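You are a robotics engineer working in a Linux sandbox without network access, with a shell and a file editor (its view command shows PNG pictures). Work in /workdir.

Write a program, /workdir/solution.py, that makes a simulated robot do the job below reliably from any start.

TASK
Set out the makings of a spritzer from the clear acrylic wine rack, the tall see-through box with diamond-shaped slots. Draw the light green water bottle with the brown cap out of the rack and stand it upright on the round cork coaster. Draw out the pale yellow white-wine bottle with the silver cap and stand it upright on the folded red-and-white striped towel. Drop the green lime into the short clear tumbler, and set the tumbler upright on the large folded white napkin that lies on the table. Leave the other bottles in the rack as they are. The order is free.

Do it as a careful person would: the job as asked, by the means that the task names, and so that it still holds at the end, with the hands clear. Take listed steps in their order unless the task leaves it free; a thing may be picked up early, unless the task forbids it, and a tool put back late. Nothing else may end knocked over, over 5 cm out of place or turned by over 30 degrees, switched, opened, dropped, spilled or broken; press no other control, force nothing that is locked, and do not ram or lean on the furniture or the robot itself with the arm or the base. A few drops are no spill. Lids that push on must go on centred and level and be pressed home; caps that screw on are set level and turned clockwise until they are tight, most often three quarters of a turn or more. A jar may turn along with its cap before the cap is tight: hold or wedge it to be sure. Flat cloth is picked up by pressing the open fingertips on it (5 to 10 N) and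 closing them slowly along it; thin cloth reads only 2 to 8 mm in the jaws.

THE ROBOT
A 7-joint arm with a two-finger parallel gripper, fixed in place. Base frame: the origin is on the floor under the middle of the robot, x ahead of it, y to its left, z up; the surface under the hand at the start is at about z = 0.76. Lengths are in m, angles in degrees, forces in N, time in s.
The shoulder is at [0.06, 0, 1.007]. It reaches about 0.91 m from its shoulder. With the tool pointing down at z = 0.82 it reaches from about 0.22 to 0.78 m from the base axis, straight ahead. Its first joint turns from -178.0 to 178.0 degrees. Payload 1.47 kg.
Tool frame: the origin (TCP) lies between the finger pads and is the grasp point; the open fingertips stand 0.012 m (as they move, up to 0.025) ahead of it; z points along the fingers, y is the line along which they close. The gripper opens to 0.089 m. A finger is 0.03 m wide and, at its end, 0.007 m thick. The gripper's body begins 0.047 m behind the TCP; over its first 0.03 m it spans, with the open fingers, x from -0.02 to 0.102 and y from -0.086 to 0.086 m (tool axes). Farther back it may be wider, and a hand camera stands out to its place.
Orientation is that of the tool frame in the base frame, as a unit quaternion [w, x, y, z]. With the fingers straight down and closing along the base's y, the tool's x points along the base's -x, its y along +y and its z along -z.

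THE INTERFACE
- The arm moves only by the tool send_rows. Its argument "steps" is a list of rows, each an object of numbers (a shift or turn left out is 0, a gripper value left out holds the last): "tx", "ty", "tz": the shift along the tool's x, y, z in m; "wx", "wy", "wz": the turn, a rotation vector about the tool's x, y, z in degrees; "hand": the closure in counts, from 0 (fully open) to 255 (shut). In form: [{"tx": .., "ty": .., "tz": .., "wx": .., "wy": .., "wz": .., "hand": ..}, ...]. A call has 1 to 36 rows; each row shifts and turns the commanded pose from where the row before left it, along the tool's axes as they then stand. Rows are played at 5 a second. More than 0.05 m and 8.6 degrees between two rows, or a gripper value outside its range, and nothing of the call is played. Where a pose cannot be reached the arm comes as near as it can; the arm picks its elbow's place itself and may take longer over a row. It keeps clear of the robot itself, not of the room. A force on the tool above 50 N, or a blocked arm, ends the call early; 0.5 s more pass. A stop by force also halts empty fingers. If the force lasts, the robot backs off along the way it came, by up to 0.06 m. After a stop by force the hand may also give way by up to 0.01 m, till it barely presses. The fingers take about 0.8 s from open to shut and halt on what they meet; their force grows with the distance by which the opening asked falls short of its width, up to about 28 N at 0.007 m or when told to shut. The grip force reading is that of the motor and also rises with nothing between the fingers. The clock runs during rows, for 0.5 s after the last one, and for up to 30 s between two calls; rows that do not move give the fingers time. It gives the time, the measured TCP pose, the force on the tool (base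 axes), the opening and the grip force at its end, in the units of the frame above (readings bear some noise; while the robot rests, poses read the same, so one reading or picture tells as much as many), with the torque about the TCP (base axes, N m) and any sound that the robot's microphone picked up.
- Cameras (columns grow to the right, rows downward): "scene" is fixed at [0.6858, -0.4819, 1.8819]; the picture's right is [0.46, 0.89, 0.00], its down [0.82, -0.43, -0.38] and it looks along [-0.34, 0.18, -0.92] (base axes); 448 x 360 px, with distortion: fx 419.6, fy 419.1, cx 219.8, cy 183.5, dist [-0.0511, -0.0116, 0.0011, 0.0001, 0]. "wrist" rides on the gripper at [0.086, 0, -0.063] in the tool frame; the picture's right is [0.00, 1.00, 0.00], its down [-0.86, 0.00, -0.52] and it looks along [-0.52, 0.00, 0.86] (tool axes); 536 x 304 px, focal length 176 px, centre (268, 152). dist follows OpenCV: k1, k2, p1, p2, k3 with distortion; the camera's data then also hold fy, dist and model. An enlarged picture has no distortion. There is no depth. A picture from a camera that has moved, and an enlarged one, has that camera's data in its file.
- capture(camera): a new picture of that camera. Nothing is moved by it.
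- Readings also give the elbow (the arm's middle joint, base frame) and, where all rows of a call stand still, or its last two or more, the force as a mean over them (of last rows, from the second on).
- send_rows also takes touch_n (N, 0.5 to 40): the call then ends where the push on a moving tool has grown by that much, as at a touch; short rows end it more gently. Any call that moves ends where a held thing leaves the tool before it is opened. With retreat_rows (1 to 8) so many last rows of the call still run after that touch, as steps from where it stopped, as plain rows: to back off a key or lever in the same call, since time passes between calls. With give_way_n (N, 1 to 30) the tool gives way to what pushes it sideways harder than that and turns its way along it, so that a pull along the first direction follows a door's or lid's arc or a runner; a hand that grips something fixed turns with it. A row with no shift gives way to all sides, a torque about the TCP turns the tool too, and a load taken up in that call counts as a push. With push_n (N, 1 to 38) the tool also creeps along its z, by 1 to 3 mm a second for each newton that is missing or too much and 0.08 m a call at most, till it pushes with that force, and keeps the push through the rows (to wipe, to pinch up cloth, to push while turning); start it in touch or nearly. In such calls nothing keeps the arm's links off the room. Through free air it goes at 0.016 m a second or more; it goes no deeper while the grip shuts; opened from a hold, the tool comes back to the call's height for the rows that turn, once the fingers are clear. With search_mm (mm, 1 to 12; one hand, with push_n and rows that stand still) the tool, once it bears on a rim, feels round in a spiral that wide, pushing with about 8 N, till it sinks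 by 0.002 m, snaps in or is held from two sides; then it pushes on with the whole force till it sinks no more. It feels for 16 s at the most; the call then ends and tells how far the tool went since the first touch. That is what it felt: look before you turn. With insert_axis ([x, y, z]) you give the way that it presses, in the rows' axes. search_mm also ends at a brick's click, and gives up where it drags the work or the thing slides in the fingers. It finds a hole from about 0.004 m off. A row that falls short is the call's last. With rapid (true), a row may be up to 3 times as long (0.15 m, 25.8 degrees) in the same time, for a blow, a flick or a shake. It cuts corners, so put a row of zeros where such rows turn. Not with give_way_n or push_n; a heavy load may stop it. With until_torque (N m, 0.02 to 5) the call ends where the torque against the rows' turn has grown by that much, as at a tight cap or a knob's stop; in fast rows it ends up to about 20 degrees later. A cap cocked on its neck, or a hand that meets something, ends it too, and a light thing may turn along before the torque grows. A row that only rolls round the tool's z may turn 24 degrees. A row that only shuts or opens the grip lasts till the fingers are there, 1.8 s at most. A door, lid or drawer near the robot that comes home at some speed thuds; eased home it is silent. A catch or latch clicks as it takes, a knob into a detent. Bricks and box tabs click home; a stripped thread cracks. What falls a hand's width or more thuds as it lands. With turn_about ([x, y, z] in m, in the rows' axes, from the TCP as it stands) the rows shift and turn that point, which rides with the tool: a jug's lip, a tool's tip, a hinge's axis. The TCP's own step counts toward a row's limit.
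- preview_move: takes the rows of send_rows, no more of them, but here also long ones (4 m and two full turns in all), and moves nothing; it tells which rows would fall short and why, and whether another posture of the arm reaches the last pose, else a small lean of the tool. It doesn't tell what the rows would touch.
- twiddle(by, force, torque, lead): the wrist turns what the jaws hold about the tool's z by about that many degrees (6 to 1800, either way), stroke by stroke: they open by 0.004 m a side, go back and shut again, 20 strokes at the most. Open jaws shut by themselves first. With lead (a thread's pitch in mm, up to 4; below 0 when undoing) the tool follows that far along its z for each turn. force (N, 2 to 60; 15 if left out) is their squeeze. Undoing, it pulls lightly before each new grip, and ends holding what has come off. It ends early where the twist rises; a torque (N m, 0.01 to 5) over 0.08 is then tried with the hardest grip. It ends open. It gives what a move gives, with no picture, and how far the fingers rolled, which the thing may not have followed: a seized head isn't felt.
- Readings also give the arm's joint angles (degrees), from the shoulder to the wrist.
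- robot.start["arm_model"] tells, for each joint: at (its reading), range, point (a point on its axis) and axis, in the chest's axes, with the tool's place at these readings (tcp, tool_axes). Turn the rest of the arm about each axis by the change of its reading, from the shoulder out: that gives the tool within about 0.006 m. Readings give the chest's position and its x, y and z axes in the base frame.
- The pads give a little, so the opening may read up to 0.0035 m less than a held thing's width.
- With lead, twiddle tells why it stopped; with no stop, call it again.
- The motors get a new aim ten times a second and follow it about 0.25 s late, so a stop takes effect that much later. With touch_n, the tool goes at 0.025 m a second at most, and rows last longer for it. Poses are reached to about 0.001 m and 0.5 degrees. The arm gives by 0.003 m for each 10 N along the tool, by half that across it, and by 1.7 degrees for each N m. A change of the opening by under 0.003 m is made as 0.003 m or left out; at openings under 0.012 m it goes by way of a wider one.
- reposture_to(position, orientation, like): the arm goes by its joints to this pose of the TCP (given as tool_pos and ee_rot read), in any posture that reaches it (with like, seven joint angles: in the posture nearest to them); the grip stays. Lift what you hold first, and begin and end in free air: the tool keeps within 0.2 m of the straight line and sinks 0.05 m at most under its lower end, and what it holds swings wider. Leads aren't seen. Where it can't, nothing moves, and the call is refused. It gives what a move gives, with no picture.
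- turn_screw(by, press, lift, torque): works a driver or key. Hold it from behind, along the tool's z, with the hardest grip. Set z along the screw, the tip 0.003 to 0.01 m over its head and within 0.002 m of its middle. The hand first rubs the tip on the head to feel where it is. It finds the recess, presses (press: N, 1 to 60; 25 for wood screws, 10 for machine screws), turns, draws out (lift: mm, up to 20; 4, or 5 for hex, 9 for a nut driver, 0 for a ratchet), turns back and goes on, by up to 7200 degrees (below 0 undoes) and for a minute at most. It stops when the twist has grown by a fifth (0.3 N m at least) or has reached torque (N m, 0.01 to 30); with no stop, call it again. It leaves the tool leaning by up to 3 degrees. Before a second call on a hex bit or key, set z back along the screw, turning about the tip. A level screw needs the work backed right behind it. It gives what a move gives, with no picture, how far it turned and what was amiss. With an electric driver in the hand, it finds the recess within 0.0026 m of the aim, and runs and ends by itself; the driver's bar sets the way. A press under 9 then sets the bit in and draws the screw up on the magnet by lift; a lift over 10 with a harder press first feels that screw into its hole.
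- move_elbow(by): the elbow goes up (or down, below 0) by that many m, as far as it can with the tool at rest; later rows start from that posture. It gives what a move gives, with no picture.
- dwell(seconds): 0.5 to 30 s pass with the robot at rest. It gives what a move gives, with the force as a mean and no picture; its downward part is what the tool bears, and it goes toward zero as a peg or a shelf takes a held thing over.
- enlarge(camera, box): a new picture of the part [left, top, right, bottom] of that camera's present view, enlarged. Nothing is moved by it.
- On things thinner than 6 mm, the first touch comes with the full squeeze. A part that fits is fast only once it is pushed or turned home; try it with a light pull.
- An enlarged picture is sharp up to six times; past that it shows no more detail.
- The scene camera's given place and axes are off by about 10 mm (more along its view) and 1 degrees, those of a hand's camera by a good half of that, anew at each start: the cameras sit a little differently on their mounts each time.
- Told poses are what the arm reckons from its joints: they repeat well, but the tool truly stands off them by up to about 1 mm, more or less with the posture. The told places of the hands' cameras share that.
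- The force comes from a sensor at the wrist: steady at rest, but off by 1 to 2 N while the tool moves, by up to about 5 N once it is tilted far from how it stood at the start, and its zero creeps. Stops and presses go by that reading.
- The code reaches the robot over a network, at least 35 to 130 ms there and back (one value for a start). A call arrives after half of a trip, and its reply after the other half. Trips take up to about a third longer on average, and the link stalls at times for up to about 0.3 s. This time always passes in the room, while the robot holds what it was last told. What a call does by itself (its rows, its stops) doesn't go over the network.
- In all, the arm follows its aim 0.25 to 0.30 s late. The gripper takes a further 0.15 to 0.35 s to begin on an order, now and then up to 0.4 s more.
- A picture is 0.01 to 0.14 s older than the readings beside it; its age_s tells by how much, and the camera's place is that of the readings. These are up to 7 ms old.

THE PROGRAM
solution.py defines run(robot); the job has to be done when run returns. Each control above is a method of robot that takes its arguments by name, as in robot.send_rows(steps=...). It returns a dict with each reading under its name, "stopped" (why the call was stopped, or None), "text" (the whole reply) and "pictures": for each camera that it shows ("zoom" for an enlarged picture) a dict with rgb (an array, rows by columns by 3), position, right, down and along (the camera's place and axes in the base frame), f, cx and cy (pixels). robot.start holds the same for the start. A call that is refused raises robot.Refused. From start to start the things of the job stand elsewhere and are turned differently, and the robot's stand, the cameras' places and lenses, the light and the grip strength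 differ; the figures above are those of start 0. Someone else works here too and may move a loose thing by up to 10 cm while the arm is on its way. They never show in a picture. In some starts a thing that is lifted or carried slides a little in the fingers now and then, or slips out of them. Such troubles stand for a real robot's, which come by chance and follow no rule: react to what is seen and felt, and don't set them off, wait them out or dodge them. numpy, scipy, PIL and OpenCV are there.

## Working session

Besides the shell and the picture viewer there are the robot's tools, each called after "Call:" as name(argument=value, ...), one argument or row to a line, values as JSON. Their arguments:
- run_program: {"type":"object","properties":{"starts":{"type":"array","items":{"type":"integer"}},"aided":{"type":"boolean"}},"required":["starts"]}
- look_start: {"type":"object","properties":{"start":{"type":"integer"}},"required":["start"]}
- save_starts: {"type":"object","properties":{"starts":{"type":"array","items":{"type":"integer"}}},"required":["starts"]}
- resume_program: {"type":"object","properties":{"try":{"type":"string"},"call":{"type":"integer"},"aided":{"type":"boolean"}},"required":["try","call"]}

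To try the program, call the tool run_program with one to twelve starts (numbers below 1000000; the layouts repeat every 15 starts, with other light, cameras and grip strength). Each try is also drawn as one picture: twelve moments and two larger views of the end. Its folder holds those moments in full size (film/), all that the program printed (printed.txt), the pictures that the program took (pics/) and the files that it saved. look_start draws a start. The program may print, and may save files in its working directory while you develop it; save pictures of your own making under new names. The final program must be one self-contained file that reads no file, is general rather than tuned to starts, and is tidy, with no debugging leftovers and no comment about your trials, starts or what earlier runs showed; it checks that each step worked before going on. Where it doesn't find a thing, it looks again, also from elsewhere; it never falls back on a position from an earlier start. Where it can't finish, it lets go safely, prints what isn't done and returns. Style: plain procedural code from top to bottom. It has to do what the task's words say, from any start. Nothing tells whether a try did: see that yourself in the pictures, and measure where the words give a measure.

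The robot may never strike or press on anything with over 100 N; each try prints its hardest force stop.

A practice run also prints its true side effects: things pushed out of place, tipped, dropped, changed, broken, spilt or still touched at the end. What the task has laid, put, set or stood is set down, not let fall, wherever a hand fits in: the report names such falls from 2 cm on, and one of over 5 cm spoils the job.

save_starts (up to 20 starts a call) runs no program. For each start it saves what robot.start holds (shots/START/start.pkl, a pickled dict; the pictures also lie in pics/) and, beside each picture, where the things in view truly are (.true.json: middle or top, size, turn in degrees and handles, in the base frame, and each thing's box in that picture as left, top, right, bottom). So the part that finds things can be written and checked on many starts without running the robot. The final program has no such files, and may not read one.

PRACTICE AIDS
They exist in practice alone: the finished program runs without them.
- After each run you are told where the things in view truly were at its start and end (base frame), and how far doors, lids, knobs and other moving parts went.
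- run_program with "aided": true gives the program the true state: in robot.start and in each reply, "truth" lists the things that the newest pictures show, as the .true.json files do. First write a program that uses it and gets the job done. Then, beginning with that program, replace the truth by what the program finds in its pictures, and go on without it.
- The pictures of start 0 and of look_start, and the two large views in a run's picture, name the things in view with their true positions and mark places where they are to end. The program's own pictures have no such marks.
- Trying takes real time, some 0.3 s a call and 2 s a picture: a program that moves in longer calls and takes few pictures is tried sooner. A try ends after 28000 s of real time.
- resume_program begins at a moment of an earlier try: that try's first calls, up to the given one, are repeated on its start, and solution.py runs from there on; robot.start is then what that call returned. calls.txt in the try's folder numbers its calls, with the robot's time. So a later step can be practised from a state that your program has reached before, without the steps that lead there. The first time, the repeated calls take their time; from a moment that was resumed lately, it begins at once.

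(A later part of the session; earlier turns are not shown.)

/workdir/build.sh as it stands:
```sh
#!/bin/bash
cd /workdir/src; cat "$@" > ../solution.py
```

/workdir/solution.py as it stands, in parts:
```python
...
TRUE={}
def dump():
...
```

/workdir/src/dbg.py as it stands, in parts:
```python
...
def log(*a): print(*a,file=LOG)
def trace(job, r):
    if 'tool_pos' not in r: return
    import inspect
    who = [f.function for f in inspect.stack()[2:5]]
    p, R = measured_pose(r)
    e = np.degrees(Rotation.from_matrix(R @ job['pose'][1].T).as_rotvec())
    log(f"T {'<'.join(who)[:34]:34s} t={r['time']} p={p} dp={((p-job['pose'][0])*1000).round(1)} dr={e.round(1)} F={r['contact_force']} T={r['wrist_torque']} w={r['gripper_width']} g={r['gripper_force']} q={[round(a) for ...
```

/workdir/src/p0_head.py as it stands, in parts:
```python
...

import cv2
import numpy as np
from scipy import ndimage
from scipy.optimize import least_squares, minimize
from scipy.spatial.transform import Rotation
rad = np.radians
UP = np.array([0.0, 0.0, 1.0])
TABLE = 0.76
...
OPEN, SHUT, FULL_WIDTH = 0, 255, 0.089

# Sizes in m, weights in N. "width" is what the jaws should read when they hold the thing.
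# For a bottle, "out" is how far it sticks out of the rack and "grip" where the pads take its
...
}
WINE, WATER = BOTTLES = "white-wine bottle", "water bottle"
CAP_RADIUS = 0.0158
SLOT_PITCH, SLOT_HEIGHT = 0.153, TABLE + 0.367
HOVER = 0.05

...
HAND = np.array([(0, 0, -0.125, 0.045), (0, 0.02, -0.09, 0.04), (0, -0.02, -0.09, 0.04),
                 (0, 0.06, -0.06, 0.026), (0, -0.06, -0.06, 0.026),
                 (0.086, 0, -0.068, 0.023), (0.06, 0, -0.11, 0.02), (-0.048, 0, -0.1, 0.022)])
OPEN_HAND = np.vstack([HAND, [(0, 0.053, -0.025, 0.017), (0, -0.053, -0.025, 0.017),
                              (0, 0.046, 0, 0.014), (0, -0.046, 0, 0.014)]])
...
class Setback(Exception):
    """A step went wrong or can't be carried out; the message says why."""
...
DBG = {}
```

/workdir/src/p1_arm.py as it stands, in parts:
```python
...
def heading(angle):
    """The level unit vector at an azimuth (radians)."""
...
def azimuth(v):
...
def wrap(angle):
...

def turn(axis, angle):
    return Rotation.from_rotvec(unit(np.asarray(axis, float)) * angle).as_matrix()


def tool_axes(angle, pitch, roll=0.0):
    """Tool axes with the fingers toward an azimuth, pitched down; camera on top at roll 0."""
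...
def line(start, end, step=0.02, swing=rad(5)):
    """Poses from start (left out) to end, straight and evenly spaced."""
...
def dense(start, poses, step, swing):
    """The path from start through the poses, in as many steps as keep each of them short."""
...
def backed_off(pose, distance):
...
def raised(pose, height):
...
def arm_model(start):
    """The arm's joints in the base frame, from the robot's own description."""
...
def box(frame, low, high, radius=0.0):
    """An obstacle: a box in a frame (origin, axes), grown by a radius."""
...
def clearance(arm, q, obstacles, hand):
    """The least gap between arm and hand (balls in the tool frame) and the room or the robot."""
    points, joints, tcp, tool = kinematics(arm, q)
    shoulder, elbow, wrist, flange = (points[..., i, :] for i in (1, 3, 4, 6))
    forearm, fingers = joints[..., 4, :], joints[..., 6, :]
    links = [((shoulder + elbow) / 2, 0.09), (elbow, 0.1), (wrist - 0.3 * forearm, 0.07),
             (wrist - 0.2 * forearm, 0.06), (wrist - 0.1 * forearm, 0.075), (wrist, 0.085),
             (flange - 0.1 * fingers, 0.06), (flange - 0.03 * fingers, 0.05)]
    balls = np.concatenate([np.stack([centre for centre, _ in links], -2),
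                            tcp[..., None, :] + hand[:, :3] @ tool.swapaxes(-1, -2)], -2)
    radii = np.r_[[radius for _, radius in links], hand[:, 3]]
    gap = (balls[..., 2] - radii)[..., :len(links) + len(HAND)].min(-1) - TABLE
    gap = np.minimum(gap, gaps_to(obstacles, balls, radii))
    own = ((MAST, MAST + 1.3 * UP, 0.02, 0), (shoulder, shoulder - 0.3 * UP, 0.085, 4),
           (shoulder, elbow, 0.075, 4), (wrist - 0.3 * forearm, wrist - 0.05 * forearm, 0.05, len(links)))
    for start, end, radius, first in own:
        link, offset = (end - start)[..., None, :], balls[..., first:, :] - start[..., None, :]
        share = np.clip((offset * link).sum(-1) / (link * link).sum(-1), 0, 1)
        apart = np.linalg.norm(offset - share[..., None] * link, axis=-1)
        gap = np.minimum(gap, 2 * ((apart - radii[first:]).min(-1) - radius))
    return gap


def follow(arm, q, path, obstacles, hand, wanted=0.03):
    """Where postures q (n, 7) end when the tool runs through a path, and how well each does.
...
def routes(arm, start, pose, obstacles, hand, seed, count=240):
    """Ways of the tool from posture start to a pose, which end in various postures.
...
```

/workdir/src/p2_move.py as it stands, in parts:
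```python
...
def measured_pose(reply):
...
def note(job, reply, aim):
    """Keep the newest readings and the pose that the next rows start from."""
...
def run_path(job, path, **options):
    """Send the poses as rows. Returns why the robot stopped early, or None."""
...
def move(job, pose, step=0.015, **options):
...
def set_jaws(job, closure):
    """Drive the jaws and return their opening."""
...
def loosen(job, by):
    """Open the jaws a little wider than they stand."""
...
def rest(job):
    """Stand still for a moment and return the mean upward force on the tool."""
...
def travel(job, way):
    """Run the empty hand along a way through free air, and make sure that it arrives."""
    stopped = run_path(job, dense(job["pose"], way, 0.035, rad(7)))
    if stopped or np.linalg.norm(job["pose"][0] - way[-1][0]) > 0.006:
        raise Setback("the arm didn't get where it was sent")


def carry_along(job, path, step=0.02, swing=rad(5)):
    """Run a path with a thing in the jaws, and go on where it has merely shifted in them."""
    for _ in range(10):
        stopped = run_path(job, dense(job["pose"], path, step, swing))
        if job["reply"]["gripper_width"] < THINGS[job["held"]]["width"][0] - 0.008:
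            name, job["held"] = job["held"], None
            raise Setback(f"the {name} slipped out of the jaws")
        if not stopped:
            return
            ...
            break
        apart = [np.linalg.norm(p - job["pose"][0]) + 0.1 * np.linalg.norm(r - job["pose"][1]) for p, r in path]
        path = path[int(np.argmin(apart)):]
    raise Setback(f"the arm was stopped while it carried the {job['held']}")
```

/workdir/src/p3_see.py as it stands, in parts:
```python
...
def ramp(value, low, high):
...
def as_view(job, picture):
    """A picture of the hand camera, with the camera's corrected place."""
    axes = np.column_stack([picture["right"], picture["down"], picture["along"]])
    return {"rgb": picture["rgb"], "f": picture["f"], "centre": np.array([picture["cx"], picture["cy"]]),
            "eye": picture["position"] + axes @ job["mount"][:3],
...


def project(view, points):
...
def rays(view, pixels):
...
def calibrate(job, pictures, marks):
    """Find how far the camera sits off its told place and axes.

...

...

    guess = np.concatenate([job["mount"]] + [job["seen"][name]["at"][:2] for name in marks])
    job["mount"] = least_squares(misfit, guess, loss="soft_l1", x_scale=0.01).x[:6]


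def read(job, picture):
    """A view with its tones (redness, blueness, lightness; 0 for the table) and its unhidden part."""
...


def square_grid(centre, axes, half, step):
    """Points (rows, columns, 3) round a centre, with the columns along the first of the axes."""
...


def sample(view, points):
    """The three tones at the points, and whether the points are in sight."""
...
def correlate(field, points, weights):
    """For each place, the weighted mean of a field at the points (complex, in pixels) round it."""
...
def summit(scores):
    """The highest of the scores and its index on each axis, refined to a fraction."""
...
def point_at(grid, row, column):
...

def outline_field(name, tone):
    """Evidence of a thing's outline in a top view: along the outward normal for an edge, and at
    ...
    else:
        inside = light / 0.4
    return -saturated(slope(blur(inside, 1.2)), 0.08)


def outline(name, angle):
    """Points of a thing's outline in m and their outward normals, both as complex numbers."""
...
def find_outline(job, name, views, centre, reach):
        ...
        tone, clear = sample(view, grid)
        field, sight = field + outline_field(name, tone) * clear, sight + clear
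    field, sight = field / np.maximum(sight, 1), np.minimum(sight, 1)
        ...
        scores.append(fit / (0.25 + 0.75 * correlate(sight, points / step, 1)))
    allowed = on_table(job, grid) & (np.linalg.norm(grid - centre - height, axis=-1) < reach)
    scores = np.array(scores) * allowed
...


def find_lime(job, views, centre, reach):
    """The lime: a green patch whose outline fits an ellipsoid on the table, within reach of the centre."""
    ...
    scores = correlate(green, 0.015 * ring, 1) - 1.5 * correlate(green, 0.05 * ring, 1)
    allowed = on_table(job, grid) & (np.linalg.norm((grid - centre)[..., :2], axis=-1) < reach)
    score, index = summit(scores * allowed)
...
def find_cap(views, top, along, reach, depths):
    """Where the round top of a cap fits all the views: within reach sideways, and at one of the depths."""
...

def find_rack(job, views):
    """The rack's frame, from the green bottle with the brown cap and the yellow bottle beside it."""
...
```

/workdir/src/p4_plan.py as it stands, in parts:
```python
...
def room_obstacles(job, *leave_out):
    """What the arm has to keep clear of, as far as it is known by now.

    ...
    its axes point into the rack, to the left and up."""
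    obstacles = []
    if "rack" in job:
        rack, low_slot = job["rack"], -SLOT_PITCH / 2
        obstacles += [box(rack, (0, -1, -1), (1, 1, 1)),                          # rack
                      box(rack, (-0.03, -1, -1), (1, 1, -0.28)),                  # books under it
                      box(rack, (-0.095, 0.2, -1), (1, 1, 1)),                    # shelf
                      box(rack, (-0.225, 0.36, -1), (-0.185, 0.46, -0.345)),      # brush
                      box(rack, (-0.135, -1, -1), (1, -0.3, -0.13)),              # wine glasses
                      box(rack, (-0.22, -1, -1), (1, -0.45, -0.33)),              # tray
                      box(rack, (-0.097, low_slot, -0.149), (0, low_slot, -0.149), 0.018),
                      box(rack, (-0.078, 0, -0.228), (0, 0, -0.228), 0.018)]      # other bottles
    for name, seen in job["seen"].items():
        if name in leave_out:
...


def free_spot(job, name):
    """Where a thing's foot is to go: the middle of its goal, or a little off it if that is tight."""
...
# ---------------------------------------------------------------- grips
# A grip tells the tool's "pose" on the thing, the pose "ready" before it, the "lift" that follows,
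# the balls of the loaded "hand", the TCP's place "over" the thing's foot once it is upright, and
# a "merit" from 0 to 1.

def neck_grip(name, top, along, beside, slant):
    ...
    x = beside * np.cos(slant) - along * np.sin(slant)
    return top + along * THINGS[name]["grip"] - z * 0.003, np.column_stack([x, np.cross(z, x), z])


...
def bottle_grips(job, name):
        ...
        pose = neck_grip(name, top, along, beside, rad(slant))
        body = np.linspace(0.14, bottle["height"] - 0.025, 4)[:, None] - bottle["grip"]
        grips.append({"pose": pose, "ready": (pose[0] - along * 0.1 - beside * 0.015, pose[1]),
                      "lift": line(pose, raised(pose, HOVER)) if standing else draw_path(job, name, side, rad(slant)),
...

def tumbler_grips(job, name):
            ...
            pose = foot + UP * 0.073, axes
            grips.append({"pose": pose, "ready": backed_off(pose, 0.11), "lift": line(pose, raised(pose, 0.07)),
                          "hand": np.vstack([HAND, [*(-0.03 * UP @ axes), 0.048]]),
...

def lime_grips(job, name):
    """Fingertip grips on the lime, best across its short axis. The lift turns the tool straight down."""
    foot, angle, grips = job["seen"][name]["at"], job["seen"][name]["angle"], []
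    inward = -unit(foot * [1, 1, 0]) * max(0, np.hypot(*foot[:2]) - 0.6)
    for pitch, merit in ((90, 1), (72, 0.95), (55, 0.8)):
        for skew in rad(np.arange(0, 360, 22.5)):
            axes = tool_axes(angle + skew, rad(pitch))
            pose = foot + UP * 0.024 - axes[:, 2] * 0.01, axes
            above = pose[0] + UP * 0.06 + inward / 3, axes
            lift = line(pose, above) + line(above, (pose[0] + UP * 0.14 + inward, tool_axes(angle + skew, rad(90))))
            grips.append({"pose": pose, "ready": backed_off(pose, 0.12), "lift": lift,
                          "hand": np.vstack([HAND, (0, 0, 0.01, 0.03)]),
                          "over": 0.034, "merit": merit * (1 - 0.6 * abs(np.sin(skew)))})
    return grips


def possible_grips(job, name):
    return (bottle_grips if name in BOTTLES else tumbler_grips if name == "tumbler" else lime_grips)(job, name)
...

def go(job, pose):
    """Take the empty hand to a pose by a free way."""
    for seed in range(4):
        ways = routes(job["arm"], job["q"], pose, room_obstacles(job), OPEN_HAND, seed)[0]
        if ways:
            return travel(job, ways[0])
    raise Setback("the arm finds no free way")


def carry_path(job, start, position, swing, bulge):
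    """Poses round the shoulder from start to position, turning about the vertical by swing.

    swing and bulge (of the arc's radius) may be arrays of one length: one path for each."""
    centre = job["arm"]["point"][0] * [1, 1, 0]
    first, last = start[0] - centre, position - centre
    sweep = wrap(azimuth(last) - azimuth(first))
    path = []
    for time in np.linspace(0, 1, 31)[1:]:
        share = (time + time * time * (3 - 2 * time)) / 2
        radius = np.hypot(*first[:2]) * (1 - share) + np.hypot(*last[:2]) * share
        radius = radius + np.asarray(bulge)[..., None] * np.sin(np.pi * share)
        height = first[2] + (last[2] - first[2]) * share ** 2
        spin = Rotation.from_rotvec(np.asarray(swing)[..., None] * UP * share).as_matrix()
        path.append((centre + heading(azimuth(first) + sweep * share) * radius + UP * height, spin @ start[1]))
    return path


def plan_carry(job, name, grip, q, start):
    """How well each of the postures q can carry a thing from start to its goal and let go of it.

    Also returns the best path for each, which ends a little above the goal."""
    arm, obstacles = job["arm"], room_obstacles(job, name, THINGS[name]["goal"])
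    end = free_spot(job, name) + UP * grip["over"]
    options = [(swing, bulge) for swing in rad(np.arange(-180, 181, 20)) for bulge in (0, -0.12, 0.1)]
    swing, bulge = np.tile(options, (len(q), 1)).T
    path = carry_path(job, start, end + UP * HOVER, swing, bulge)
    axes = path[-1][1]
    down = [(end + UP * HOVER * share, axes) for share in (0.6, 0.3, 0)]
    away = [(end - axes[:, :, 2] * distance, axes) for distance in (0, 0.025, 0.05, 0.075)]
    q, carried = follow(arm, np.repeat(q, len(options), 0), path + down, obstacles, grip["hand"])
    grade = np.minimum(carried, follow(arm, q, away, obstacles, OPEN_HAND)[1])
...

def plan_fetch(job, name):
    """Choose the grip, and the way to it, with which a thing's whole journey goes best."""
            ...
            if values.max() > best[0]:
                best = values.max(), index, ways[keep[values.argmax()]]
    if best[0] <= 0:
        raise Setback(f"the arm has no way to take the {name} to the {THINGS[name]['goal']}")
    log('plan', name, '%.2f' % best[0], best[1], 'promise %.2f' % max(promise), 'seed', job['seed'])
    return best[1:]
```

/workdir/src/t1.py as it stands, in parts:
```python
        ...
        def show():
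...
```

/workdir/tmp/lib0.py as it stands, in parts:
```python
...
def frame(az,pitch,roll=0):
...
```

```bash
cd /workdir; cp -r src tmp/src_ctx2; python3 - <<'E'
s=open('src/p3_see.py').read()
# ---- hidden part at quarter size, usable for planned poses too
old=s[s.index('def read(job'):s.index('def square_grid')]
new='''def clear_part(job, view, tool):
    """The part of a view that neither the fingers nor a bottle nor the held lime hide."""
    (position, axes), gap = tool, job["reply"]["gripper_width"] / 2
    hidden = np.zeros((PICTURE[1] // 4, PICTURE[0] // 4), np.uint8)
    hidden[-5:] = 1
    tip = 0.026 - 0.28 * gap
    profile = (gap - 0.003, tip), (gap + 0.01, tip), (gap - 0.005, -0.047), (gap + 0.032, -0.047)
    for side in (1, -1):
        finger = np.array([(x, side * y, z) for x in (-0.017, 0.017) for y, z in profile])
        cv2.fillConvexPoly(hidden, cv2.convexHull(np.int32(project(view, position + finger @ axes.T) / 4)), 1)
    balls = [(position + axes[:, 2] * 0.01, 0.032)] if job["held"] == "lime" else []
    for name in set(BOTTLES) & set(job["seen"]):
        top, along = job["seen"][name]["at"], job["seen"][name]["along"]
        if name == job["held"]:
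            top, along = position + UP * 0.04, -UP
        balls += [(top + along * depth, np.interp(depth, (0.05, 0.13), (0.02, 0.042)))
                  for depth in np.linspace(0.01, THINGS[name]["height"] - 0.03, 14)]
    sight = rays(view, np.dstack(np.indices(hidden.shape)[::-1]) * 4 + 1.5)
    for centre, radius in balls:
        offset = centre - view["eye"]
        hidden |= sight @ offset > np.sqrt(max(offset @ offset - radius ** 2, 0))
    return cv2.resize(np.float32(1 - hidden), PICTURE)


def read(job, picture):
    """A view with its tones: redness, blueness and lightness, all of them 0 for the table."""
    view = as_view(job, picture)
    red, green, blue = np.moveaxis(np.log((picture["rgb"] + 4.0) / (job["table colour"] + 4)), -1, 0)
    view["tone"] = np.float32(np.dstack([red - green, blue - green, green]))
    view["clear"] = clear_part(job, view, picture["tool"])
    return view


'''
s=s.replace(old,new)
s=s.replace('''return {"rgb": picture["rgb"], "f": picture["f"],''','''return {"f": picture["f"],''')
old=s[s.index('def find_rack'):]
new='''def find_water_bottle(job, view):
    """The green bottle with the brown cap in the rack's top row, seen from above."""
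    step, ahead = 0.002, job["arm"]["ahead"]
    grid = square_grid(ahead * 0.8 + UP * SLOT_HEIGHT, np.eye(3), 0.5, step)
    (red, blue, light), clear = sample(view, grid)
    green = ramp(-red, 0.08, 0.3) * ramp(-blue, 0.15, 0.45) * clear
    brown = ramp(red, 0.08, 0.25) * ramp(-light, 0.1, 0.4) * clear
    cream = ramp(-blue, 0.03, 0.12) * ramp(np.abs(red), 0.2, 0.1) * clear
    share = np.linspace(0, 1, 30)
    flank, circle = 0.06 + 0.08 * share + 1j * (0.018 + 0.021 * share), np.exp(2j * np.pi * share)
    pattern = [(green, np.concatenate([flank.real + 1j * side * flank.imag for side in (-0.6, 0, 0.6)]), 0.45),
               (green, np.r_[flank + 0.012j, flank.conj() - 0.012j], -0.45),
               (brown, 0.012 * circle + 0.01, 0.35), (brown, 0.026 * circle + 0.01, -0.2),
               (cream, 0.009 * circle + 0.035, 0.2)]
    angles = azimuth(ahead) + rad(np.arange(-30, 31, 3.0))
    scores = np.array([sum(correlate(image, points * np.exp(1j * angle) / step, weight)
                           for image, points, weight in pattern) for angle in angles])
    score, (turned, row, column) = summit(scores)
    DBG.update(scores=scores.max(0), grid=grid)
    return score, {"at": point_at(grid, row, column), "along": heading(angles[0] + rad(3 * turned))}


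def yellowness(view, top, along):
    """How yellow the body of a bottle with its cap at top looks."""
    (red, blue, _), _ = sample(view, square_grid(top + along * 0.12, np.eye(3), 0.02, 0.002))
    return np.mean(ramp(-blue, 0.03, 0.15) * ramp(np.abs(red), 0.25, 0.12))
'''
s=s.replace(old,new)
s=s.replace('inside = light / 0.4','inside = light / np.clip(np.log(255 / job["table colour"][1]), 0.2, 0.4)').replace('def outline_field(name, tone)','def outline_field(job, name, tone)').replace('outline_field(name, tone) * clear','outline_field(job, name, tone) * clear')
open('src/p3_see.py','w').write(s)

s=open('src/p0_head.py').read()
s=s.replace('HOVER = 0.05','HOVER = 0.035\nPICTURE = 536, 304')
open('src/p0_head.py','w').write(s)
E
cat > src/p4_look.py <<'E'


# ---------------------------------------------------------------- looking

def take_picture(job):
    picture = job["robot"].capture(camera="wrist")["pictures"]["wrist"]
    return dict(picture, tool=measured_pose(job["reply"]))


def pictures_from(job, poses):
    """Visit each of the poses that the arm can get to, and take a picture there."""
    for pose in poses:
        if go(job, pose):
            yield take_picture(job)


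def vantages(job, places):
    """Tool poses from (azimuth off the rack, distance, height over the table, heading, pitch)."""
    ahead = azimuth(job["arm"]["ahead"])
    return [(heading(ahead + rad(off)) * distance + UP * (TABLE + height), tool_axes(ahead + rad(facing), rad(pitch)))
            for off, distance, height, facing, pitch in places]


def ground(job, point):
    """The point at the level of what lies on the table there."""
    for name in ("towel", "napkin", "coaster"):
        if name in job["seen"] and apart(point, job["seen"][name]["at"]) < THINGS[name]["radius"]:
            return np.r_[point[:2], TABLE + THINGS[name]["height"]]
    return np.r_[point[:2], TABLE]


def locate(job, name, views, reach):
    """Look for a thing within reach of where it was last seen, and note its place if it shows."""
    last = job["seen"].get(name)
    if name in BOTTLES:
        racked = last["along"][2] > -0.5
        top = last["at"] if racked else ground(job, last["at"]) + UP * THINGS[name]["height"]
        score, found = find_cap(views, top, last["along"], min(reach, 0.03 if racked else 0.06), [0.0])
    else:
        middle = job["rack"][0] - job["rack"][1][:, 0] * 0.3 if last is None else last["at"]
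        centre = np.r_[middle[:2], TABLE]
        if name in ("tumbler", "lime") and last:
            centre = ground(job, middle) + UP * 0.012 * (name == "lime" and in_place(job, name))
        score, found = (find_lime if name == "lime" else find_outline)(job, name, views, centre, reach)
    seen_log(job, name, score, found, views)
    if score > THINGS[name]["sure"]:
        job["seen"][name] = found
    return score > THINGS[name]["sure"]


def look_again(job, name, reach=0.13):
    return locate(job, name, [read(job, take_picture(job))], reach)


def search(job, name):
    """Look for a thing from one place after another."""
    for picture in pictures_from(job, vantages(job, TABLE_VIEWS + SEARCH_VIEWS)):
        views = [read(job, picture)]
        if locate(job, name, views, 0.13 if name in job["seen"] else 0.7) or locate(job, name, views, 0.9):
            return
    raise Setback(f"the {name} is nowhere to be seen")


def in_sight(job, pose, name):
    """The share of a thing's outline that the camera would see with the tool at a pose."""
    (position, axes), told = pose, job["robot"].start["pictures"]["wrist"]
    origin, turned = measured_pose(job["robot"].start)
    moved = {key: axes @ turned.T @ told[key] for key in ("right", "down", "along")}
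    view = as_view(job, dict(told, position=position + axes @ turned.T @ (told["position"] - origin), **moved))
    rim = outline(name, job["seen"][name]["angle"])[0][None]
    points = job["seen"][name]["at"] + np.dstack([rim.real, rim.imag, np.full(rim.shape, THINGS[name]["height"])])
    return cv2.remap(clear_part(job, view, pose), np.float32(project(view, points)), None, cv2.INTER_LINEAR).mean()


def set_rack(job, caps, into):
    """Note the two bottles' caps and the rack's frame."""
    job["seen"].update({name: {"at": caps[name], "along": into} for name in BOTTLES})
    face = np.mean([caps[name] + into * THINGS[name]["out"] for name in BOTTLES], 0)
    job["rack"] = face, np.column_stack([into, np.cross(UP, into), UP])


def find_rack(job, pictures):
    """Find the water bottle from above, and the wine bottle in the slot beside it."""
    for picture in pictures:
        view = read(job, picture)
        score, water = find_water_bottle(job, view)
        into = water["along"]
        beside = [water["at"] + into * (THINGS[WATER]["out"] - THINGS[WINE]["out"]) + np.cross(UP, into) * offset
                  for offset in (SLOT_PITCH, -SLOT_PITCH)]
        yellow = [yellowness(view, top, into) for top in beside]
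        log('rack', score, yellow, water)
        if score > 0.45 and max(yellow) > 0.25:
            return set_rack(job, {WATER: water["at"], WINE: beside[np.argmax(yellow)]}, into)
    raise Setback("the two bottles don't show in the rack")


def measure_rack(job):
    """Measure both caps from the front left and right; the line between them gives the rack's turn."""
    face, (into, left, _) = job["rack"][0], job["rack"][1].T
    for distance, height, pitch in ((0.29, 0.03, 15), (0.26, 0.07, 25), (0.33, 0.02, 25)):
        poses = [(face - into * distance + left * 0.12 * side + UP * height,
                  tool_axes(azimuth(into) - rad(15) * side, rad(pitch))) for side in (1, -1)]
        views = [read(job, picture) for picture in pictures_from(job, poses)]
        if len(views) < 2:
            continue
        fits = {name: find_cap(views, job["seen"][name]["at"], into, 0.025, np.linspace(-0.03, 0.03, 31))
                for name in BOTTLES}
        caps = {name: found["at"] for name, (_, found) in fits.items()}
        across = caps[WINE] - caps[WATER] + into * (THINGS[WINE]["out"] - THINGS[WATER]["out"])
        for name in BOTTLES: seen_log(job, name, *fits[name], views)
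        if min(score for score, _ in fits.values()) > 0.4 and abs(np.linalg.norm(across) - SLOT_PITCH) < 0.006:
            return set_rack(job, caps, heading(azimuth(np.cross(across * (across @ left), UP))))
    raise Setback("the bottles' caps can't be measured")


def survey(job):
    """Calibrate the camera and find the rack, its two bottles and the things on the table."""
    pictures = list(pictures_from(job, vantages(job, TABLE_VIEWS + RACK_VIEWS[:1])))
    if len(pictures) < 2:
        raise Setback("the arm can't get a view of the table")
    job["table colour"] = np.median([picture["rgb"][60:180] for picture in pictures[:-1]], axis=(0, 1, 2))
    calibrate(job, pictures, [])
    find_rack(job, chain(pictures[-1:], pictures_from(job, vantages(job, RACK_VIEWS[1:]))))
    views = [read(job, picture) for picture in pictures[:-1]]
    calibrate(job, pictures, [name for name in ("coaster", "napkin") if locate(job, name, views, 0.7)])
    views = [read(job, picture) for picture in pictures[:-1]]
    missing = [name for name in ("coaster", "napkin", "towel", "tumbler", "lime")
               if not locate(job, name, views, 0.03 if name in job["seen"] else 0.7)]
    for name in missing:
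        search(job, name)
    measure_rack(job)


def in_place(job, name):
    """Whether a thing was last seen upright on or in its goal."""
    goal = THINGS[name]["goal"]
    if name not in job["seen"] or goal not in job["seen"]:
        return False
    upright = name not in BOTTLES or job["seen"][name]["along"][2] < -0.9
    return upright and apart(job["seen"][name]["at"], job["seen"][goal]["at"]) < THINGS[goal]["within"]


def inspect(job):
    """Look over the table once more. A mat that a thing stands on may be too well hidden to show."""
    views = [read(job, picture) for picture in pictures_from(job, vantages(job, TABLE_VIEWS))]
    for name in list(job["seen"]) if views else []:
        if name in BOTTLES and job["seen"][name]["along"][2] > -0.5:
            continue
        if not locate(job, name, views, 0.13) and "goal" in THINGS[name]:
            search(job, name)
E
python3 - <<'E'
import os
os.chdir('/workdir')
s=open('src/p0_head.py').read()
old=s[s.index('# Sizes in m'):s.index('WINE, WATER =')]
new='''# Sizes in m, weights in N. "width" is what the jaws should read when they hold the thing, and
# "sure" is the score from which it counts as seen. For a bottle, "out" is how far it sticks out of
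# the rack. On a goal, a thing may be aimed "leeway" off the middle and has to end "within" of it.
THINGS = {
    "tumbler": {"height": 0.092, "radius": 0.04, "sure": 0.4, "within": 0.03,
                "goal": "napkin", "weight": 2.5, "width": (0.07, 0.084)},
    "lime": {"height": 0.046, "radius": 0.03, "sure": 0.4, "goal": "tumbler", "width": (0.038, 0.063)},
    "white-wine bottle": {"height": 0.305, "radius": 0.038, "sure": 0.4, "out": 0.106,
                          "goal": "towel", "weight": 12, "width": (0.026, 0.037)},
    "water bottle": {"height": 0.2835, "radius": 0.039, "sure": 0.4, "out": 0.098,
                     "goal": "coaster", "weight": 10.5, "width": (0.027, 0.039)},
    "napkin": {"height": 0.007, "radius": 0.083, "sure": 0.48, "leeway": 0.02, "within": 0.04},
    "towel": {"height": 0.017, "radius": 0.073, "sure": 0.6, "leeway": 0.02, "within": 0.045},
    "coaster": {"height": 0.006, "radius": 0.05, "sure": 0.5, "leeway": 0.01, "within": 0.024},
}
'''
s=s.replace(old,new).replace('CAP_RADIUS = 0.0158\n','NECK_GRIP = 0.046\n').replace('import cv2','from itertools import chain\n\nimport cv2').replace('least_squares, minimize','least_squares')
s=s.replace('PICTURE = 536, 304','''PICTURE = 536, 304

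# Places to look from: azimuth off the rack, distance, height over the table, heading, pitch.
TABLE_VIEWS = [(-22, 0.5, 0.43, -28, 65), (0, 0.5, 0.44, 0, 62), (22, 0.5, 0.43, 28, 65)]
SEARCH_VIEWS = [(30, 0.42, 0.4, 10, 60), (0, 0.38, 0.4, 0, 70), (-30, 0.42, 0.4, -10, 60), (10, 0.58, 0.46, 60, 60)]
RACK_VIEWS = [(0, 0.52, 0.54, 0, 28), (-15, 0.52, 0.54, -5, 28), (15, 0.52, 0.54, 5, 28)]''')
open('src/p0_head.py','w').write(s)

s=open('src/p1_arm.py').read()
s=s.replace('''def turn(axis''','''def apart(a, b):
    """The level distance between points."""
    return np.linalg.norm((a - b)[..., :2], axis=-1)


def turn(axis''').replace("apart = np.linalg.norm(offset - share[..., None] * link, axis=-1)","distance = np.linalg.norm(offset - share[..., None] * link, axis=-1)").replace("((apart - radii","((distance - radii")
open('src/p1_arm.py','w').write(s)
s=open('src/p2_move.py').read()
s=s.replace("apart = [np","misses = [np").replace("np.argmin(apart)","np.argmin(misses)").replace('dense(job["pose"], way, 0.035, rad(7)))','dense(job["pose"], way, 0.035, rad(7)) + way[-1:])')
open('src/p2_move.py','w').write(s)
s=open('src/p3_see.py').read()
s=s.replace('def find_lime(job, views','def find_lime(job, name, views').replace('(np.linalg.norm(grid - centre - height, axis=-1) < reach)','(apart(grid, centre) < reach)').replace('(np.linalg.norm((grid - centre)[..., :2], axis=-1) < reach)','(apart(grid, centre) < reach)')
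open('src/p3_see.py','w').write(s)

s=open('src/p4_plan.py').read()
s=s.replace('THINGS[name]["grip"]','NECK_GRIP').replace('bottle["grip"]','NECK_GRIP')
s=s.replace('''    obstacles = []
    if "rack" in job:''','''    if "rack" not in job:
        return [box((job["arm"]["ahead"] * 0.65, turn(UP, azimuth(job["arm"]["ahead"]))), (0, -1, 0), (1, 1, 2))]
    obstacles = []
    if "rack" in job:''')
old=s[s.index('    obstacles = []\n    if "rack" in job:'):s.index('    for name, seen in job["seen"].items():')]
new='''    rack, low_slot = job["rack"], -SLOT_PITCH / 2
    obstacles = [box(rack, (0, -1, -1), (1, 1, 1)),                          # rack
                 box(rack, (-0.03, -1, -1), (1, 1, -0.28)),                  # books under it
                 box(rack, (-0.095, 0.2, -1), (1, 1, 1)),                    # shelf
                 box(rack, (-0.225, 0.36, -1), (-0.185, 0.46, -0.345)),      # brush
                 box(rack, (-0.135, -1, -1), (1, -0.3, -0.13)),              # wine glasses
                 box(rack, (-0.22, -1, -1), (1, -0.45, -0.33)),              # tray
                 box(rack, (-0.097, low_slot, -0.149), (0, low_slot, -0.149), 0.018),
                 box(rack, (-0.078, 0, -0.228), (0, 0, -0.228), 0.018)]      # other bottles
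'''
s=s.replace(old,new)
s=s.replace('"lift": line(pose, raised(pose, 0.07)),','"lift": line(pose, raised(pose, HOVER + 0.005)),')
old=s[s.index('def lime_grips'):s.index('def possible_grips')]
new='''def lime_grips(job, name):
    """Fingertip grips on the lime, best across its short axis."""
    foot, angle, grips = job["seen"][name]["at"], job["seen"][name]["angle"], []
    for pitch, merit in ((90, 1), (72, 0.95), (55, 0.85), (40, 0.7)):
        for skew in rad(np.arange(0, 360, 22.5)):
            axes = tool_axes(angle + skew, rad(pitch))
            pose = foot + UP * 0.025 - axes[:, 2] * 0.01, axes
            grips.append({"pose": pose, "ready": backed_off(pose, 0.12),
                          "lift": line(pose, raised(backed_off(pose, 0.03), 0.045 - 0.03 * np.sin(rad(pitch)))),
                          "hand": np.vstack([HAND, (0, 0, 0.01, 0.03)]),
                          "over": 0.034, "merit": merit * (1 - 0.6 * abs(np.sin(skew)))})
    return grips


'''
s=s.replace(old,new)
old=s[s.index('def go(job'):s.index('def plan_fetch')]
new='''def go(job, pose):
    """Take the empty hand to a pose by a free way. Returns whether there is one."""
    for _ in range(3):
        job["seed"] += 1
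        ways = routes(job["arm"], job["q"], pose, room_obstacles(job), OPEN_HAND, job["seed"])[0]
        if ways:
            travel(job, ways[0])
            return True
    return False


def carry_path(job, start, position, tilt, swing, bulge, arch):
    """Poses round the shoulder from start to position. The way sinks late or rises just in time.

    The tool turns by the rotation vector tilt, and about the vertical by swing. bulge widens the
    arc and arch lifts it. The last three may be arrays of one length: one path for each."""
    swing, bulge, arch = (np.asarray(value)[..., None] for value in (swing, bulge, arch))
    centre = job["arm"]["point"][0] * [1, 1, 0]
    first, last = start[0] - centre, position - centre
    sweep, path = wrap(azimuth(last) - azimuth(first)), []
    for time in np.linspace(0, 1, 31)[1:]:
        share = (time + time * time * (3 - 2 * time)) / 2
        radius = np.hypot(*first[:2]) * (1 - share) + np.hypot(*last[:2]) * share + bulge * np.sin(np.pi * share)
        level = share ** 2 if last[2] < first[2] else ramp((1 - share) * apart(first, last), 0.24, 0.12)
        height = first[2] + (last[2] - first[2]) * level + arch * min(1, 10 * share, 10 - 10 * share)
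        spin = Rotation.from_rotvec(swing * UP * share) * Rotation.from_rotvec(tilt * share)
        path.append((centre + heading(azimuth(first) + sweep * share) * radius + UP * height, spin.as_matrix() @ start[1]))
    return path


def plan_carry(job, name, grip, q, start):
    """How well each of the postures q can carry a thing from start to its goal and let go of it.

    Also returns the best path for each, which ends a little above the goal. With the lime, the
    tool ends pointing straight down."""
    arm, obstacles = job["arm"], room_obstacles(job, name, THINGS[name]["goal"])
    end = free_spot(job, name) + UP * grip["over"]
    tilt = Rotation.align_vectors([-UP], [start[1][:, 2]])[0].as_rotvec() * (name == "lime")
    options = [(swing, *detour) for swing in rad(np.arange(-180, 181, 20))
               for detour in ((0, 0), (-0.12, 0), (0.1, 0), (0, 0.05))]
    swing, bulge, arch = np.tile(options, (len(q), 1)).T
    path = carry_path(job, start, end + UP * HOVER, tilt, swing, bulge, arch)
    axes = path[-1][1]
    down = [(end + UP * HOVER * share, axes) for share in (0.5, 0)]
    away = [(end - axes[:, :, 2] * distance, axes) for distance in (0, 0.025, 0.05, 0.075)]
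    q, carried = follow(arm, np.repeat(q, len(options), 0), path + down, obstacles, grip["hand"])
    grade = np.minimum(carried, follow(arm, q, away, obstacles, OPEN_HAND)[1])
    grade = (grade * (1 - 0.05 * np.abs(swing) - 0.5 * np.abs(bulge) - 6 * arch)).reshape(-1, len(options))
    return grade.max(1), [carry_path(job, start, end + UP * HOVER, tilt, *options[i]) for i in grade.argmax(1)]


'''
s=s.replace(old,new)
open('src/p4_plan.py','w').write(s)
E
cat > src/p5_steps.py <<'E'


# ---------------------------------------------------------------- handling

def same_grip(job, name, chosen):
    """The chosen grip, for the place where the thing was seen last."""
    return min(possible_grips(job, name), key=lambda grip: np.linalg.norm(grip["pose"][1] - chosen["pose"][1]))


def stays(job, name, within):
    """Look at a thing again, and tell whether it still is where it was."""
    last = job["seen"][name]["at"]
    return look_again(job, name) and np.linalg.norm(job["seen"][name]["at"] - last) < within


def approach(job, name):
    """Bring the open hand close before a thing, following it if it is moved. Returns the grip."""
    for _ in range(5):
        planned = job["seen"][name]["at"]
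        grip, way = plan_fetch(job, name)
        travel(job, way)
        if not look_again(job, name):
            search(job, name)
        elif np.linalg.norm(job["seen"][name]["at"] - planned) < 0.015:
            grip = same_grip(job, name, grip)
            move(job, (grip["pose"][0] - grip["inward"] * 0.075, grip["pose"][1]))
            if stays(job, name, 0.006):
                return same_grip(job, name, grip)
            move(job, grip["ready"])
            look_again(job, name)
    raise Setback(f"the {name} doesn't stay where it is seen")


def pick_up(job, name):
    """Grip a thing and lift it or draw it out. Returns the grip."""
    grip = approach(job, name)
    before = grip["pose"][0] - grip["inward"] * 0.065, grip["pose"][1]
    touched = run_path(job, [before] + line(before, grip["pose"], 0.005), touch_n=4)
    narrowest, widest = THINGS[name]["width"]
    peek(job, name)
    if touched and np.linalg.norm(job["pose"][0] - grip["pose"][0]) > 0.005 \
            or not narrowest < set_jaws(job, SHUT) < widest:
        set_jaws(job, OPEN)
        move(job, before)
        move(job, grip["ready"])
        look_again(job, name)
        raise Setback(f"the jaws missed the {name}")
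    job["held"] = name
    carry_along(job, grip["lift"], 0.01, rad(2.5))
    return grip


def bring(job, name, grip):
    """Carry the held thing to a little above its goal, with a look at the goal as late as it shows."""
    goal = THINGS[name]["goal"]
    for _ in range(4):
        grades, (path,) = plan_carry(job, name, grip, job["q"][None], job["pose"])
        if grades[0] <= 0:
            raise Setback(f"the arm has no way to take the {name} to the {goal}")
        sight = np.array([in_sight(job, pose, goal) for pose in path])
        last = np.flatnonzero(sight >= min(0.65, sight.max()))[-1]
        log('carry', grades, last, sight[::3], sight[last])
        carry_along(job, path[:last + 1])
        planned = job["seen"][goal]["at"]
        if not look_again(job, goal) and sight[last] > 0.6:
            carry_along(job, [raised(job["pose"], 0.06)])
            if not look_again(job, goal):
                raise Setback(f"the {goal} is gone")
        elif apart(job["seen"][goal]["at"], planned) < 0.012:
            end = free_spot(job, name) + UP * (grip["over"] + HOVER), path[-1][1]
            return carry_along(job, path[last + 1:-1] + [end])
    raise Setback(f"the {goal} doesn't stay where it is seen")


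def set_down(job, depth):
    """Lower the held thing till it stands, hand its weight over, let go and back off."""
    name = job["held"]
    hanging, lowest = rest(job), raised(job["pose"], -depth)
    while job["pose"][0][2] > lowest[0][2] + 0.002 and move(job, lowest, 0.003, touch_n=3):
        for _ in range(8):
            pressed = rest(job) - hanging
            if pressed > THINGS[name]["weight"]:
                return let_go(job)
            move(job, raised(job["pose"], -0.0012 - 0.00015 * (THINGS[name]["weight"] - pressed)))
    raise Setback(f"the {name} met nothing to stand on")


def let_go(job):
    """Open and back off. A bottle is first loosened, and followed down if its cap hangs on a pad."""
    name, standing = job["held"], job["reply"]["contact_force"][2]
    position, axes = job["pose"]
    if name in BOTTLES:
        loosen(job, 0.008)
        for _ in range(3):
            if job["reply"]["contact_force"][2] < standing - 4:
                move(job, raised(job["pose"], -0.004))
        job["seen"][name] = {"at": ground(job, position) + UP * THINGS[name]["height"], "along": -UP}
    else:
        if name == "tumbler" and in_place(job, "lime"):
            job["seen"]["lime"]["at"] = ground(job, position)
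        job["seen"][name] = {"at": ground(job, position), "angle": 0.0}
    set_jaws(job, OPEN)
    job["held"] = None
    move(job, backed_off(job["pose"], 0.08))


def drop_lime(job):
    """Lower the lime into the tumbler's mouth till the fingertips are just above the rim, and let it fall."""
    above = job["pose"]
    if move(job, raised(above, -HOVER), 0.004, touch_n=2.5):
        move(job, above)
        raise Setback("the lime met the tumbler's rim")
    loosen(job, 0.016)
    job["held"], job["seen"]["lime"] = None, dict(job["seen"]["tumbler"])
    move(job, raised(above, 0.04))
    set_jaws(job, OPEN)


def deliver(job, name):
    """Take a thing to its goal, and see that it is there."""
    bring(job, name, pick_up(job, name))
    if name == "lime":
        drop_lime(job)
    else:
        set_down(job, HOVER + 0.03)
    if not look_again(job, name):
        search(job, name)
    if not in_place(job, name):
        raise Setback(f"the {name} ended beside its place")


def free_hand(job):
    """After a setback, put down what is still held, open the jaws and rise."""
    if job["held"]:
        set_down(job, job["pose"][0][2] - TABLE - 0.02)
    set_jaws(job, OPEN)


def run(robot):
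    job = {"robot": robot, "arm": arm_model(robot.start), "seen": {}, "held": None, "seed": 0, "mount": np.zeros(6)}
    note(job, robot.start, measured_pose(robot.start))
    try:
        survey(job)
        for _ in range(3):
            for name in ORDER:
                for _ in range(3):
                    try:
                        if not in_place(job, name):
                            deliver(job, name)
                    except Setback as trouble:
                        print(f"Setback: {trouble}.")
                        free_hand(job)
            inspect(job)
            if all(in_place(job, name) for name in ORDER):
                break
    except Setback as trouble:
        print(f"Given up: {trouble}.")
    for name in ORDER:
        if not in_place(job, name):
            print(f"Not done: the {name} is not at the {THINGS[name]['goal']}.")
E
python3 - <<'E'
import os
os.chdir('/workdir')
s=open('src/p0_head.py').read()
s=s.replace('NECK_GRIP =','ORDER = "tumbler", "lime", WINE, WATER\nNECK_GRIP =')
open('src/p0_head.py','w').write(s)
s=open('src/p4_plan.py').read()
s=s.replace('''grips.append({"pose": pose, "ready": (pose[0] - along * 0.1 - beside * 0.015, pose[1]),''','''grips.append({"pose": pose, "ready": (pose[0] - along * 0.1 - beside * 0.015, pose[1]), "inward": along,''')
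s=s.replace('''"ready": backed_off(pose, 0.11), "lift"''','''"ready": backed_off(pose, 0.11), "inward": axes[:, 2],
                          "lift"''')
s=s.replace('''"ready": backed_off(pose, 0.12),''','''"ready": backed_off(pose, 0.12), "inward": axes[:, 2],''')
s=s.replace('best = values.max(), index, ways','best = values.max(), grip, ways').replace("'%.2f' % best[0], best[1],","'%.2f' % best[0], [i for i,g in enumerate(grips) if g is best[1]],")
s=s.replace('''# A grip tells the tool's "pose" on the thing, the pose "ready" before it, the "lift" that follows,
# the balls of the loaded "hand", the TCP's place "over" the thing's foot once it is upright, and
# a "merit" from 0 to 1.''','''# A grip tells the tool's "pose" on the thing, the pose "ready" before it, the direction "inward"
# of the last stretch, the "lift" that follows, the balls of the loaded "hand", the TCP's place
# "over" the thing's foot once it is upright, and a "merit" from 0 to 1.''')
open('src/p4_plan.py','w').write(s)
E
cat >> src/dbg.py <<'E'

import pickle
DATA=[];TRUE={}
TN={'tumbler':'tumbler','lime':'lime',WINE:'white wine bottle',WATER:'mineral water bottle','napkin':'folded napkin','towel':'folded tea towel','coaster':'coaster'}
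def true_at(name):
    t=TRUE.get(TN[name])
    if t is None: return None
    c=np.array(t['centre'])
    if name in BOTTLES:
        l=0.1535 if name==WINE else 0.144
        return c-heading(rad(t['yaw']-90))*l-UP*0.002 if t['tilt']>45 else c+UP*l
    return np.r_[c[:2],t['foot_top_z'][0]]
def seen_log(job,name,score,found,views):
    t=true_at(name)
    log(f"S {name[:7]:7s} {score:.2f} n={len(views)} pic={len(DATA)-1}",None if not found else found['at'].round(3),'' if t is None or not found else 'err %s'%((found['at']-t)@job['rack'][1]*1000).round(0))
def take_picture(job):
    import inspect as I,copy
    r=job["robot"].capture(camera="wrist")
    for t in r.get('truth',[]): TRUE[t['name']]=t
    pic=dict(r["pictures"]["wrist"], tool=measured_pose(job["reply"]))
    DATA.append({'tag':'<'.join(f.function for f in I.stack()[1:4]),'pic':pic,'truth':dict(TRUE),'job':copy.deepcopy({k:v for k,v in job.items() if k not in('robot','reply')}),'reply':{k:job['reply'][k] for k in ('gripper_width','tool_pos','ee_rot')}})
    return pic
def peek(job,name):
    if 'truth' in job['robot'].start: take_picture(job)
_run=run
def run(robot):
    for t in robot.start.get('truth',[]): TRUE[t['name']]=t
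    try: _run(robot)
    finally: pickle.dump(DATA,open('data.pkl','wb'))
E
sed -i 's/    import inspect$/    import inspect as I/; s/in inspect.stack()/in I.stack()/' src/dbg.py
cat > dev.sh <<'E'
#!/bin/bash
/workdir/build.sh p0_head.py p1_arm.py p2_move.py p3_see.py p4_look.py p4_plan.py p5_steps.py dbg.py
E
chmod +x dev.sh; ./dev.sh; python3 -c "
import ast;ast.parse(open('solution.py').read())"; wc -l solution.py
```

```text
1241 solution.py
```

Call:
run_program(
  starts=[13,9],
  aided=true,
)

```text
start 13: the program ran to its end; ended at 308 s after 172 calls; force stops 0; side effects: none; picture: runs/020_start13/film.png
truly, at the start (base frame, m): mineral water bottle middle [0.613, -0.654, 1.128], turned 45.0 degrees; coaster middle [0.455, -0.52, 0.763], turned 35.0 degrees; lime middle [0.755, -0.251, 0.783], turned -53.0 degrees; tumbler middle [0.515, -0.005, 0.806], turned -140.0 degrees; folded napkin middle [0.385, -0.24, 0.763], turned 22.0 degrees; white wine bottle middle [0.722, -0.547, 1.128], turned 45.0 degrees; folded tea towel middle [0.232, -0.589, 0.768], turned -135.0 degrees; screw cap middle [0.62, -0.445, 1.127], turned 45.0 degrees; screw cap middle [0.518, -0.559, 1.127], turned 45.0 degrees; foil capsule middle [0.523, -0.565, 0.979], turned 45.0 degrees; screw cap middle [0.579, -0.512, 0.9], turned 45.0 degrees
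truly, at the end (base frame, m): mineral water bottle middle [0.455, -0.528, 0.906], turned 109.0 degrees; coaster middle [0.455, -0.52, 0.763], turned 35.0 degrees; lime middle [0.38, -0.238, 0.805], turned -41.0 degrees; tumbler middle [0.386, -0.239, 0.812], turned -159.0 degrees; folded napkin middle [0.385, -0.24, 0.763], turned 22.0 degrees; white wine bottle middle [0.237, -0.593, 0.923], turned 10.0 degrees; folded tea towel middle [0.231, -0.589, 0.766], turned -135.0 degrees; screw cap middle [0.237, -0.593, 1.068], turned 10.0 degrees; screw cap middle [0.455, -0.528, 1.04], turned 109.0 degrees; foil capsule middle [0.523, -0.564, 0.979], turned 45.0 degrees; screw cap middle [0.578, -0.512, 0.9], turned 45.0 degrees
Setback: the tumbler slipped out of the jaws.
Setback: the white-wine bottle ended beside its place.
Setback: the white-wine bottle ended beside its place.
Setback: the white-wine bottle ended beside its place.

start 9: the program ran to its end; ended at 236 s after 105 calls; force stops 0; side effects: none; picture: runs/020_start9/film.png
truly, at the start (base frame, m): mineral water bottle middle [0.648, -0.619, 1.128], turned 45.0 degrees; coaster middle [0.241, -0.415, 0.763], turned -11.0 degrees; lime middle [0.656, -0.283, 0.783], turned -2.0 degrees; tumbler middle [0.688, -0.046, 0.806], turned 14.0 degrees; folded napkin middle [0.402, -0.172, 0.763], turned 95.0 degrees; white wine bottle middle [0.758, -0.512, 1.128], turned 45.0 degrees; folded tea towel middle [0.267, -0.554, 0.771], turned -135.0 degrees; screw cap middle [0.655, -0.41, 1.127], turned 45.0 degrees
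truly, at the end (base frame, m): mineral water bottle middle [0.239, -0.402, 0.906], turned 46.0 degrees; coaster middle [0.241, -0.415, 0.763], turned -11.0 degrees; lime middle [0.4, -0.175, 0.802], turned 28.0 degrees; tumbler middle [0.403, -0.173, 0.812], turned 34.0 degrees; folded napkin middle [0.402, -0.172, 0.763], turned 95.0 degrees; white wine bottle middle [0.275, -0.563, 0.925], turned 5.0 degrees; folded tea towel middle [0.267, -0.553, 0.769], turned -135.0 degrees; screw cap middle [0.239, -0.402, 1.04], turned 46.0 degrees; screw cap middle [0.279, -0.567, 1.07], turned 5.0 degrees; foil capsule middle [0.558, -0.529, 0.979], turned 45.0 degrees; screw cap middle [0.614, -0.476, 0.9], turned 45.0 degrees
```

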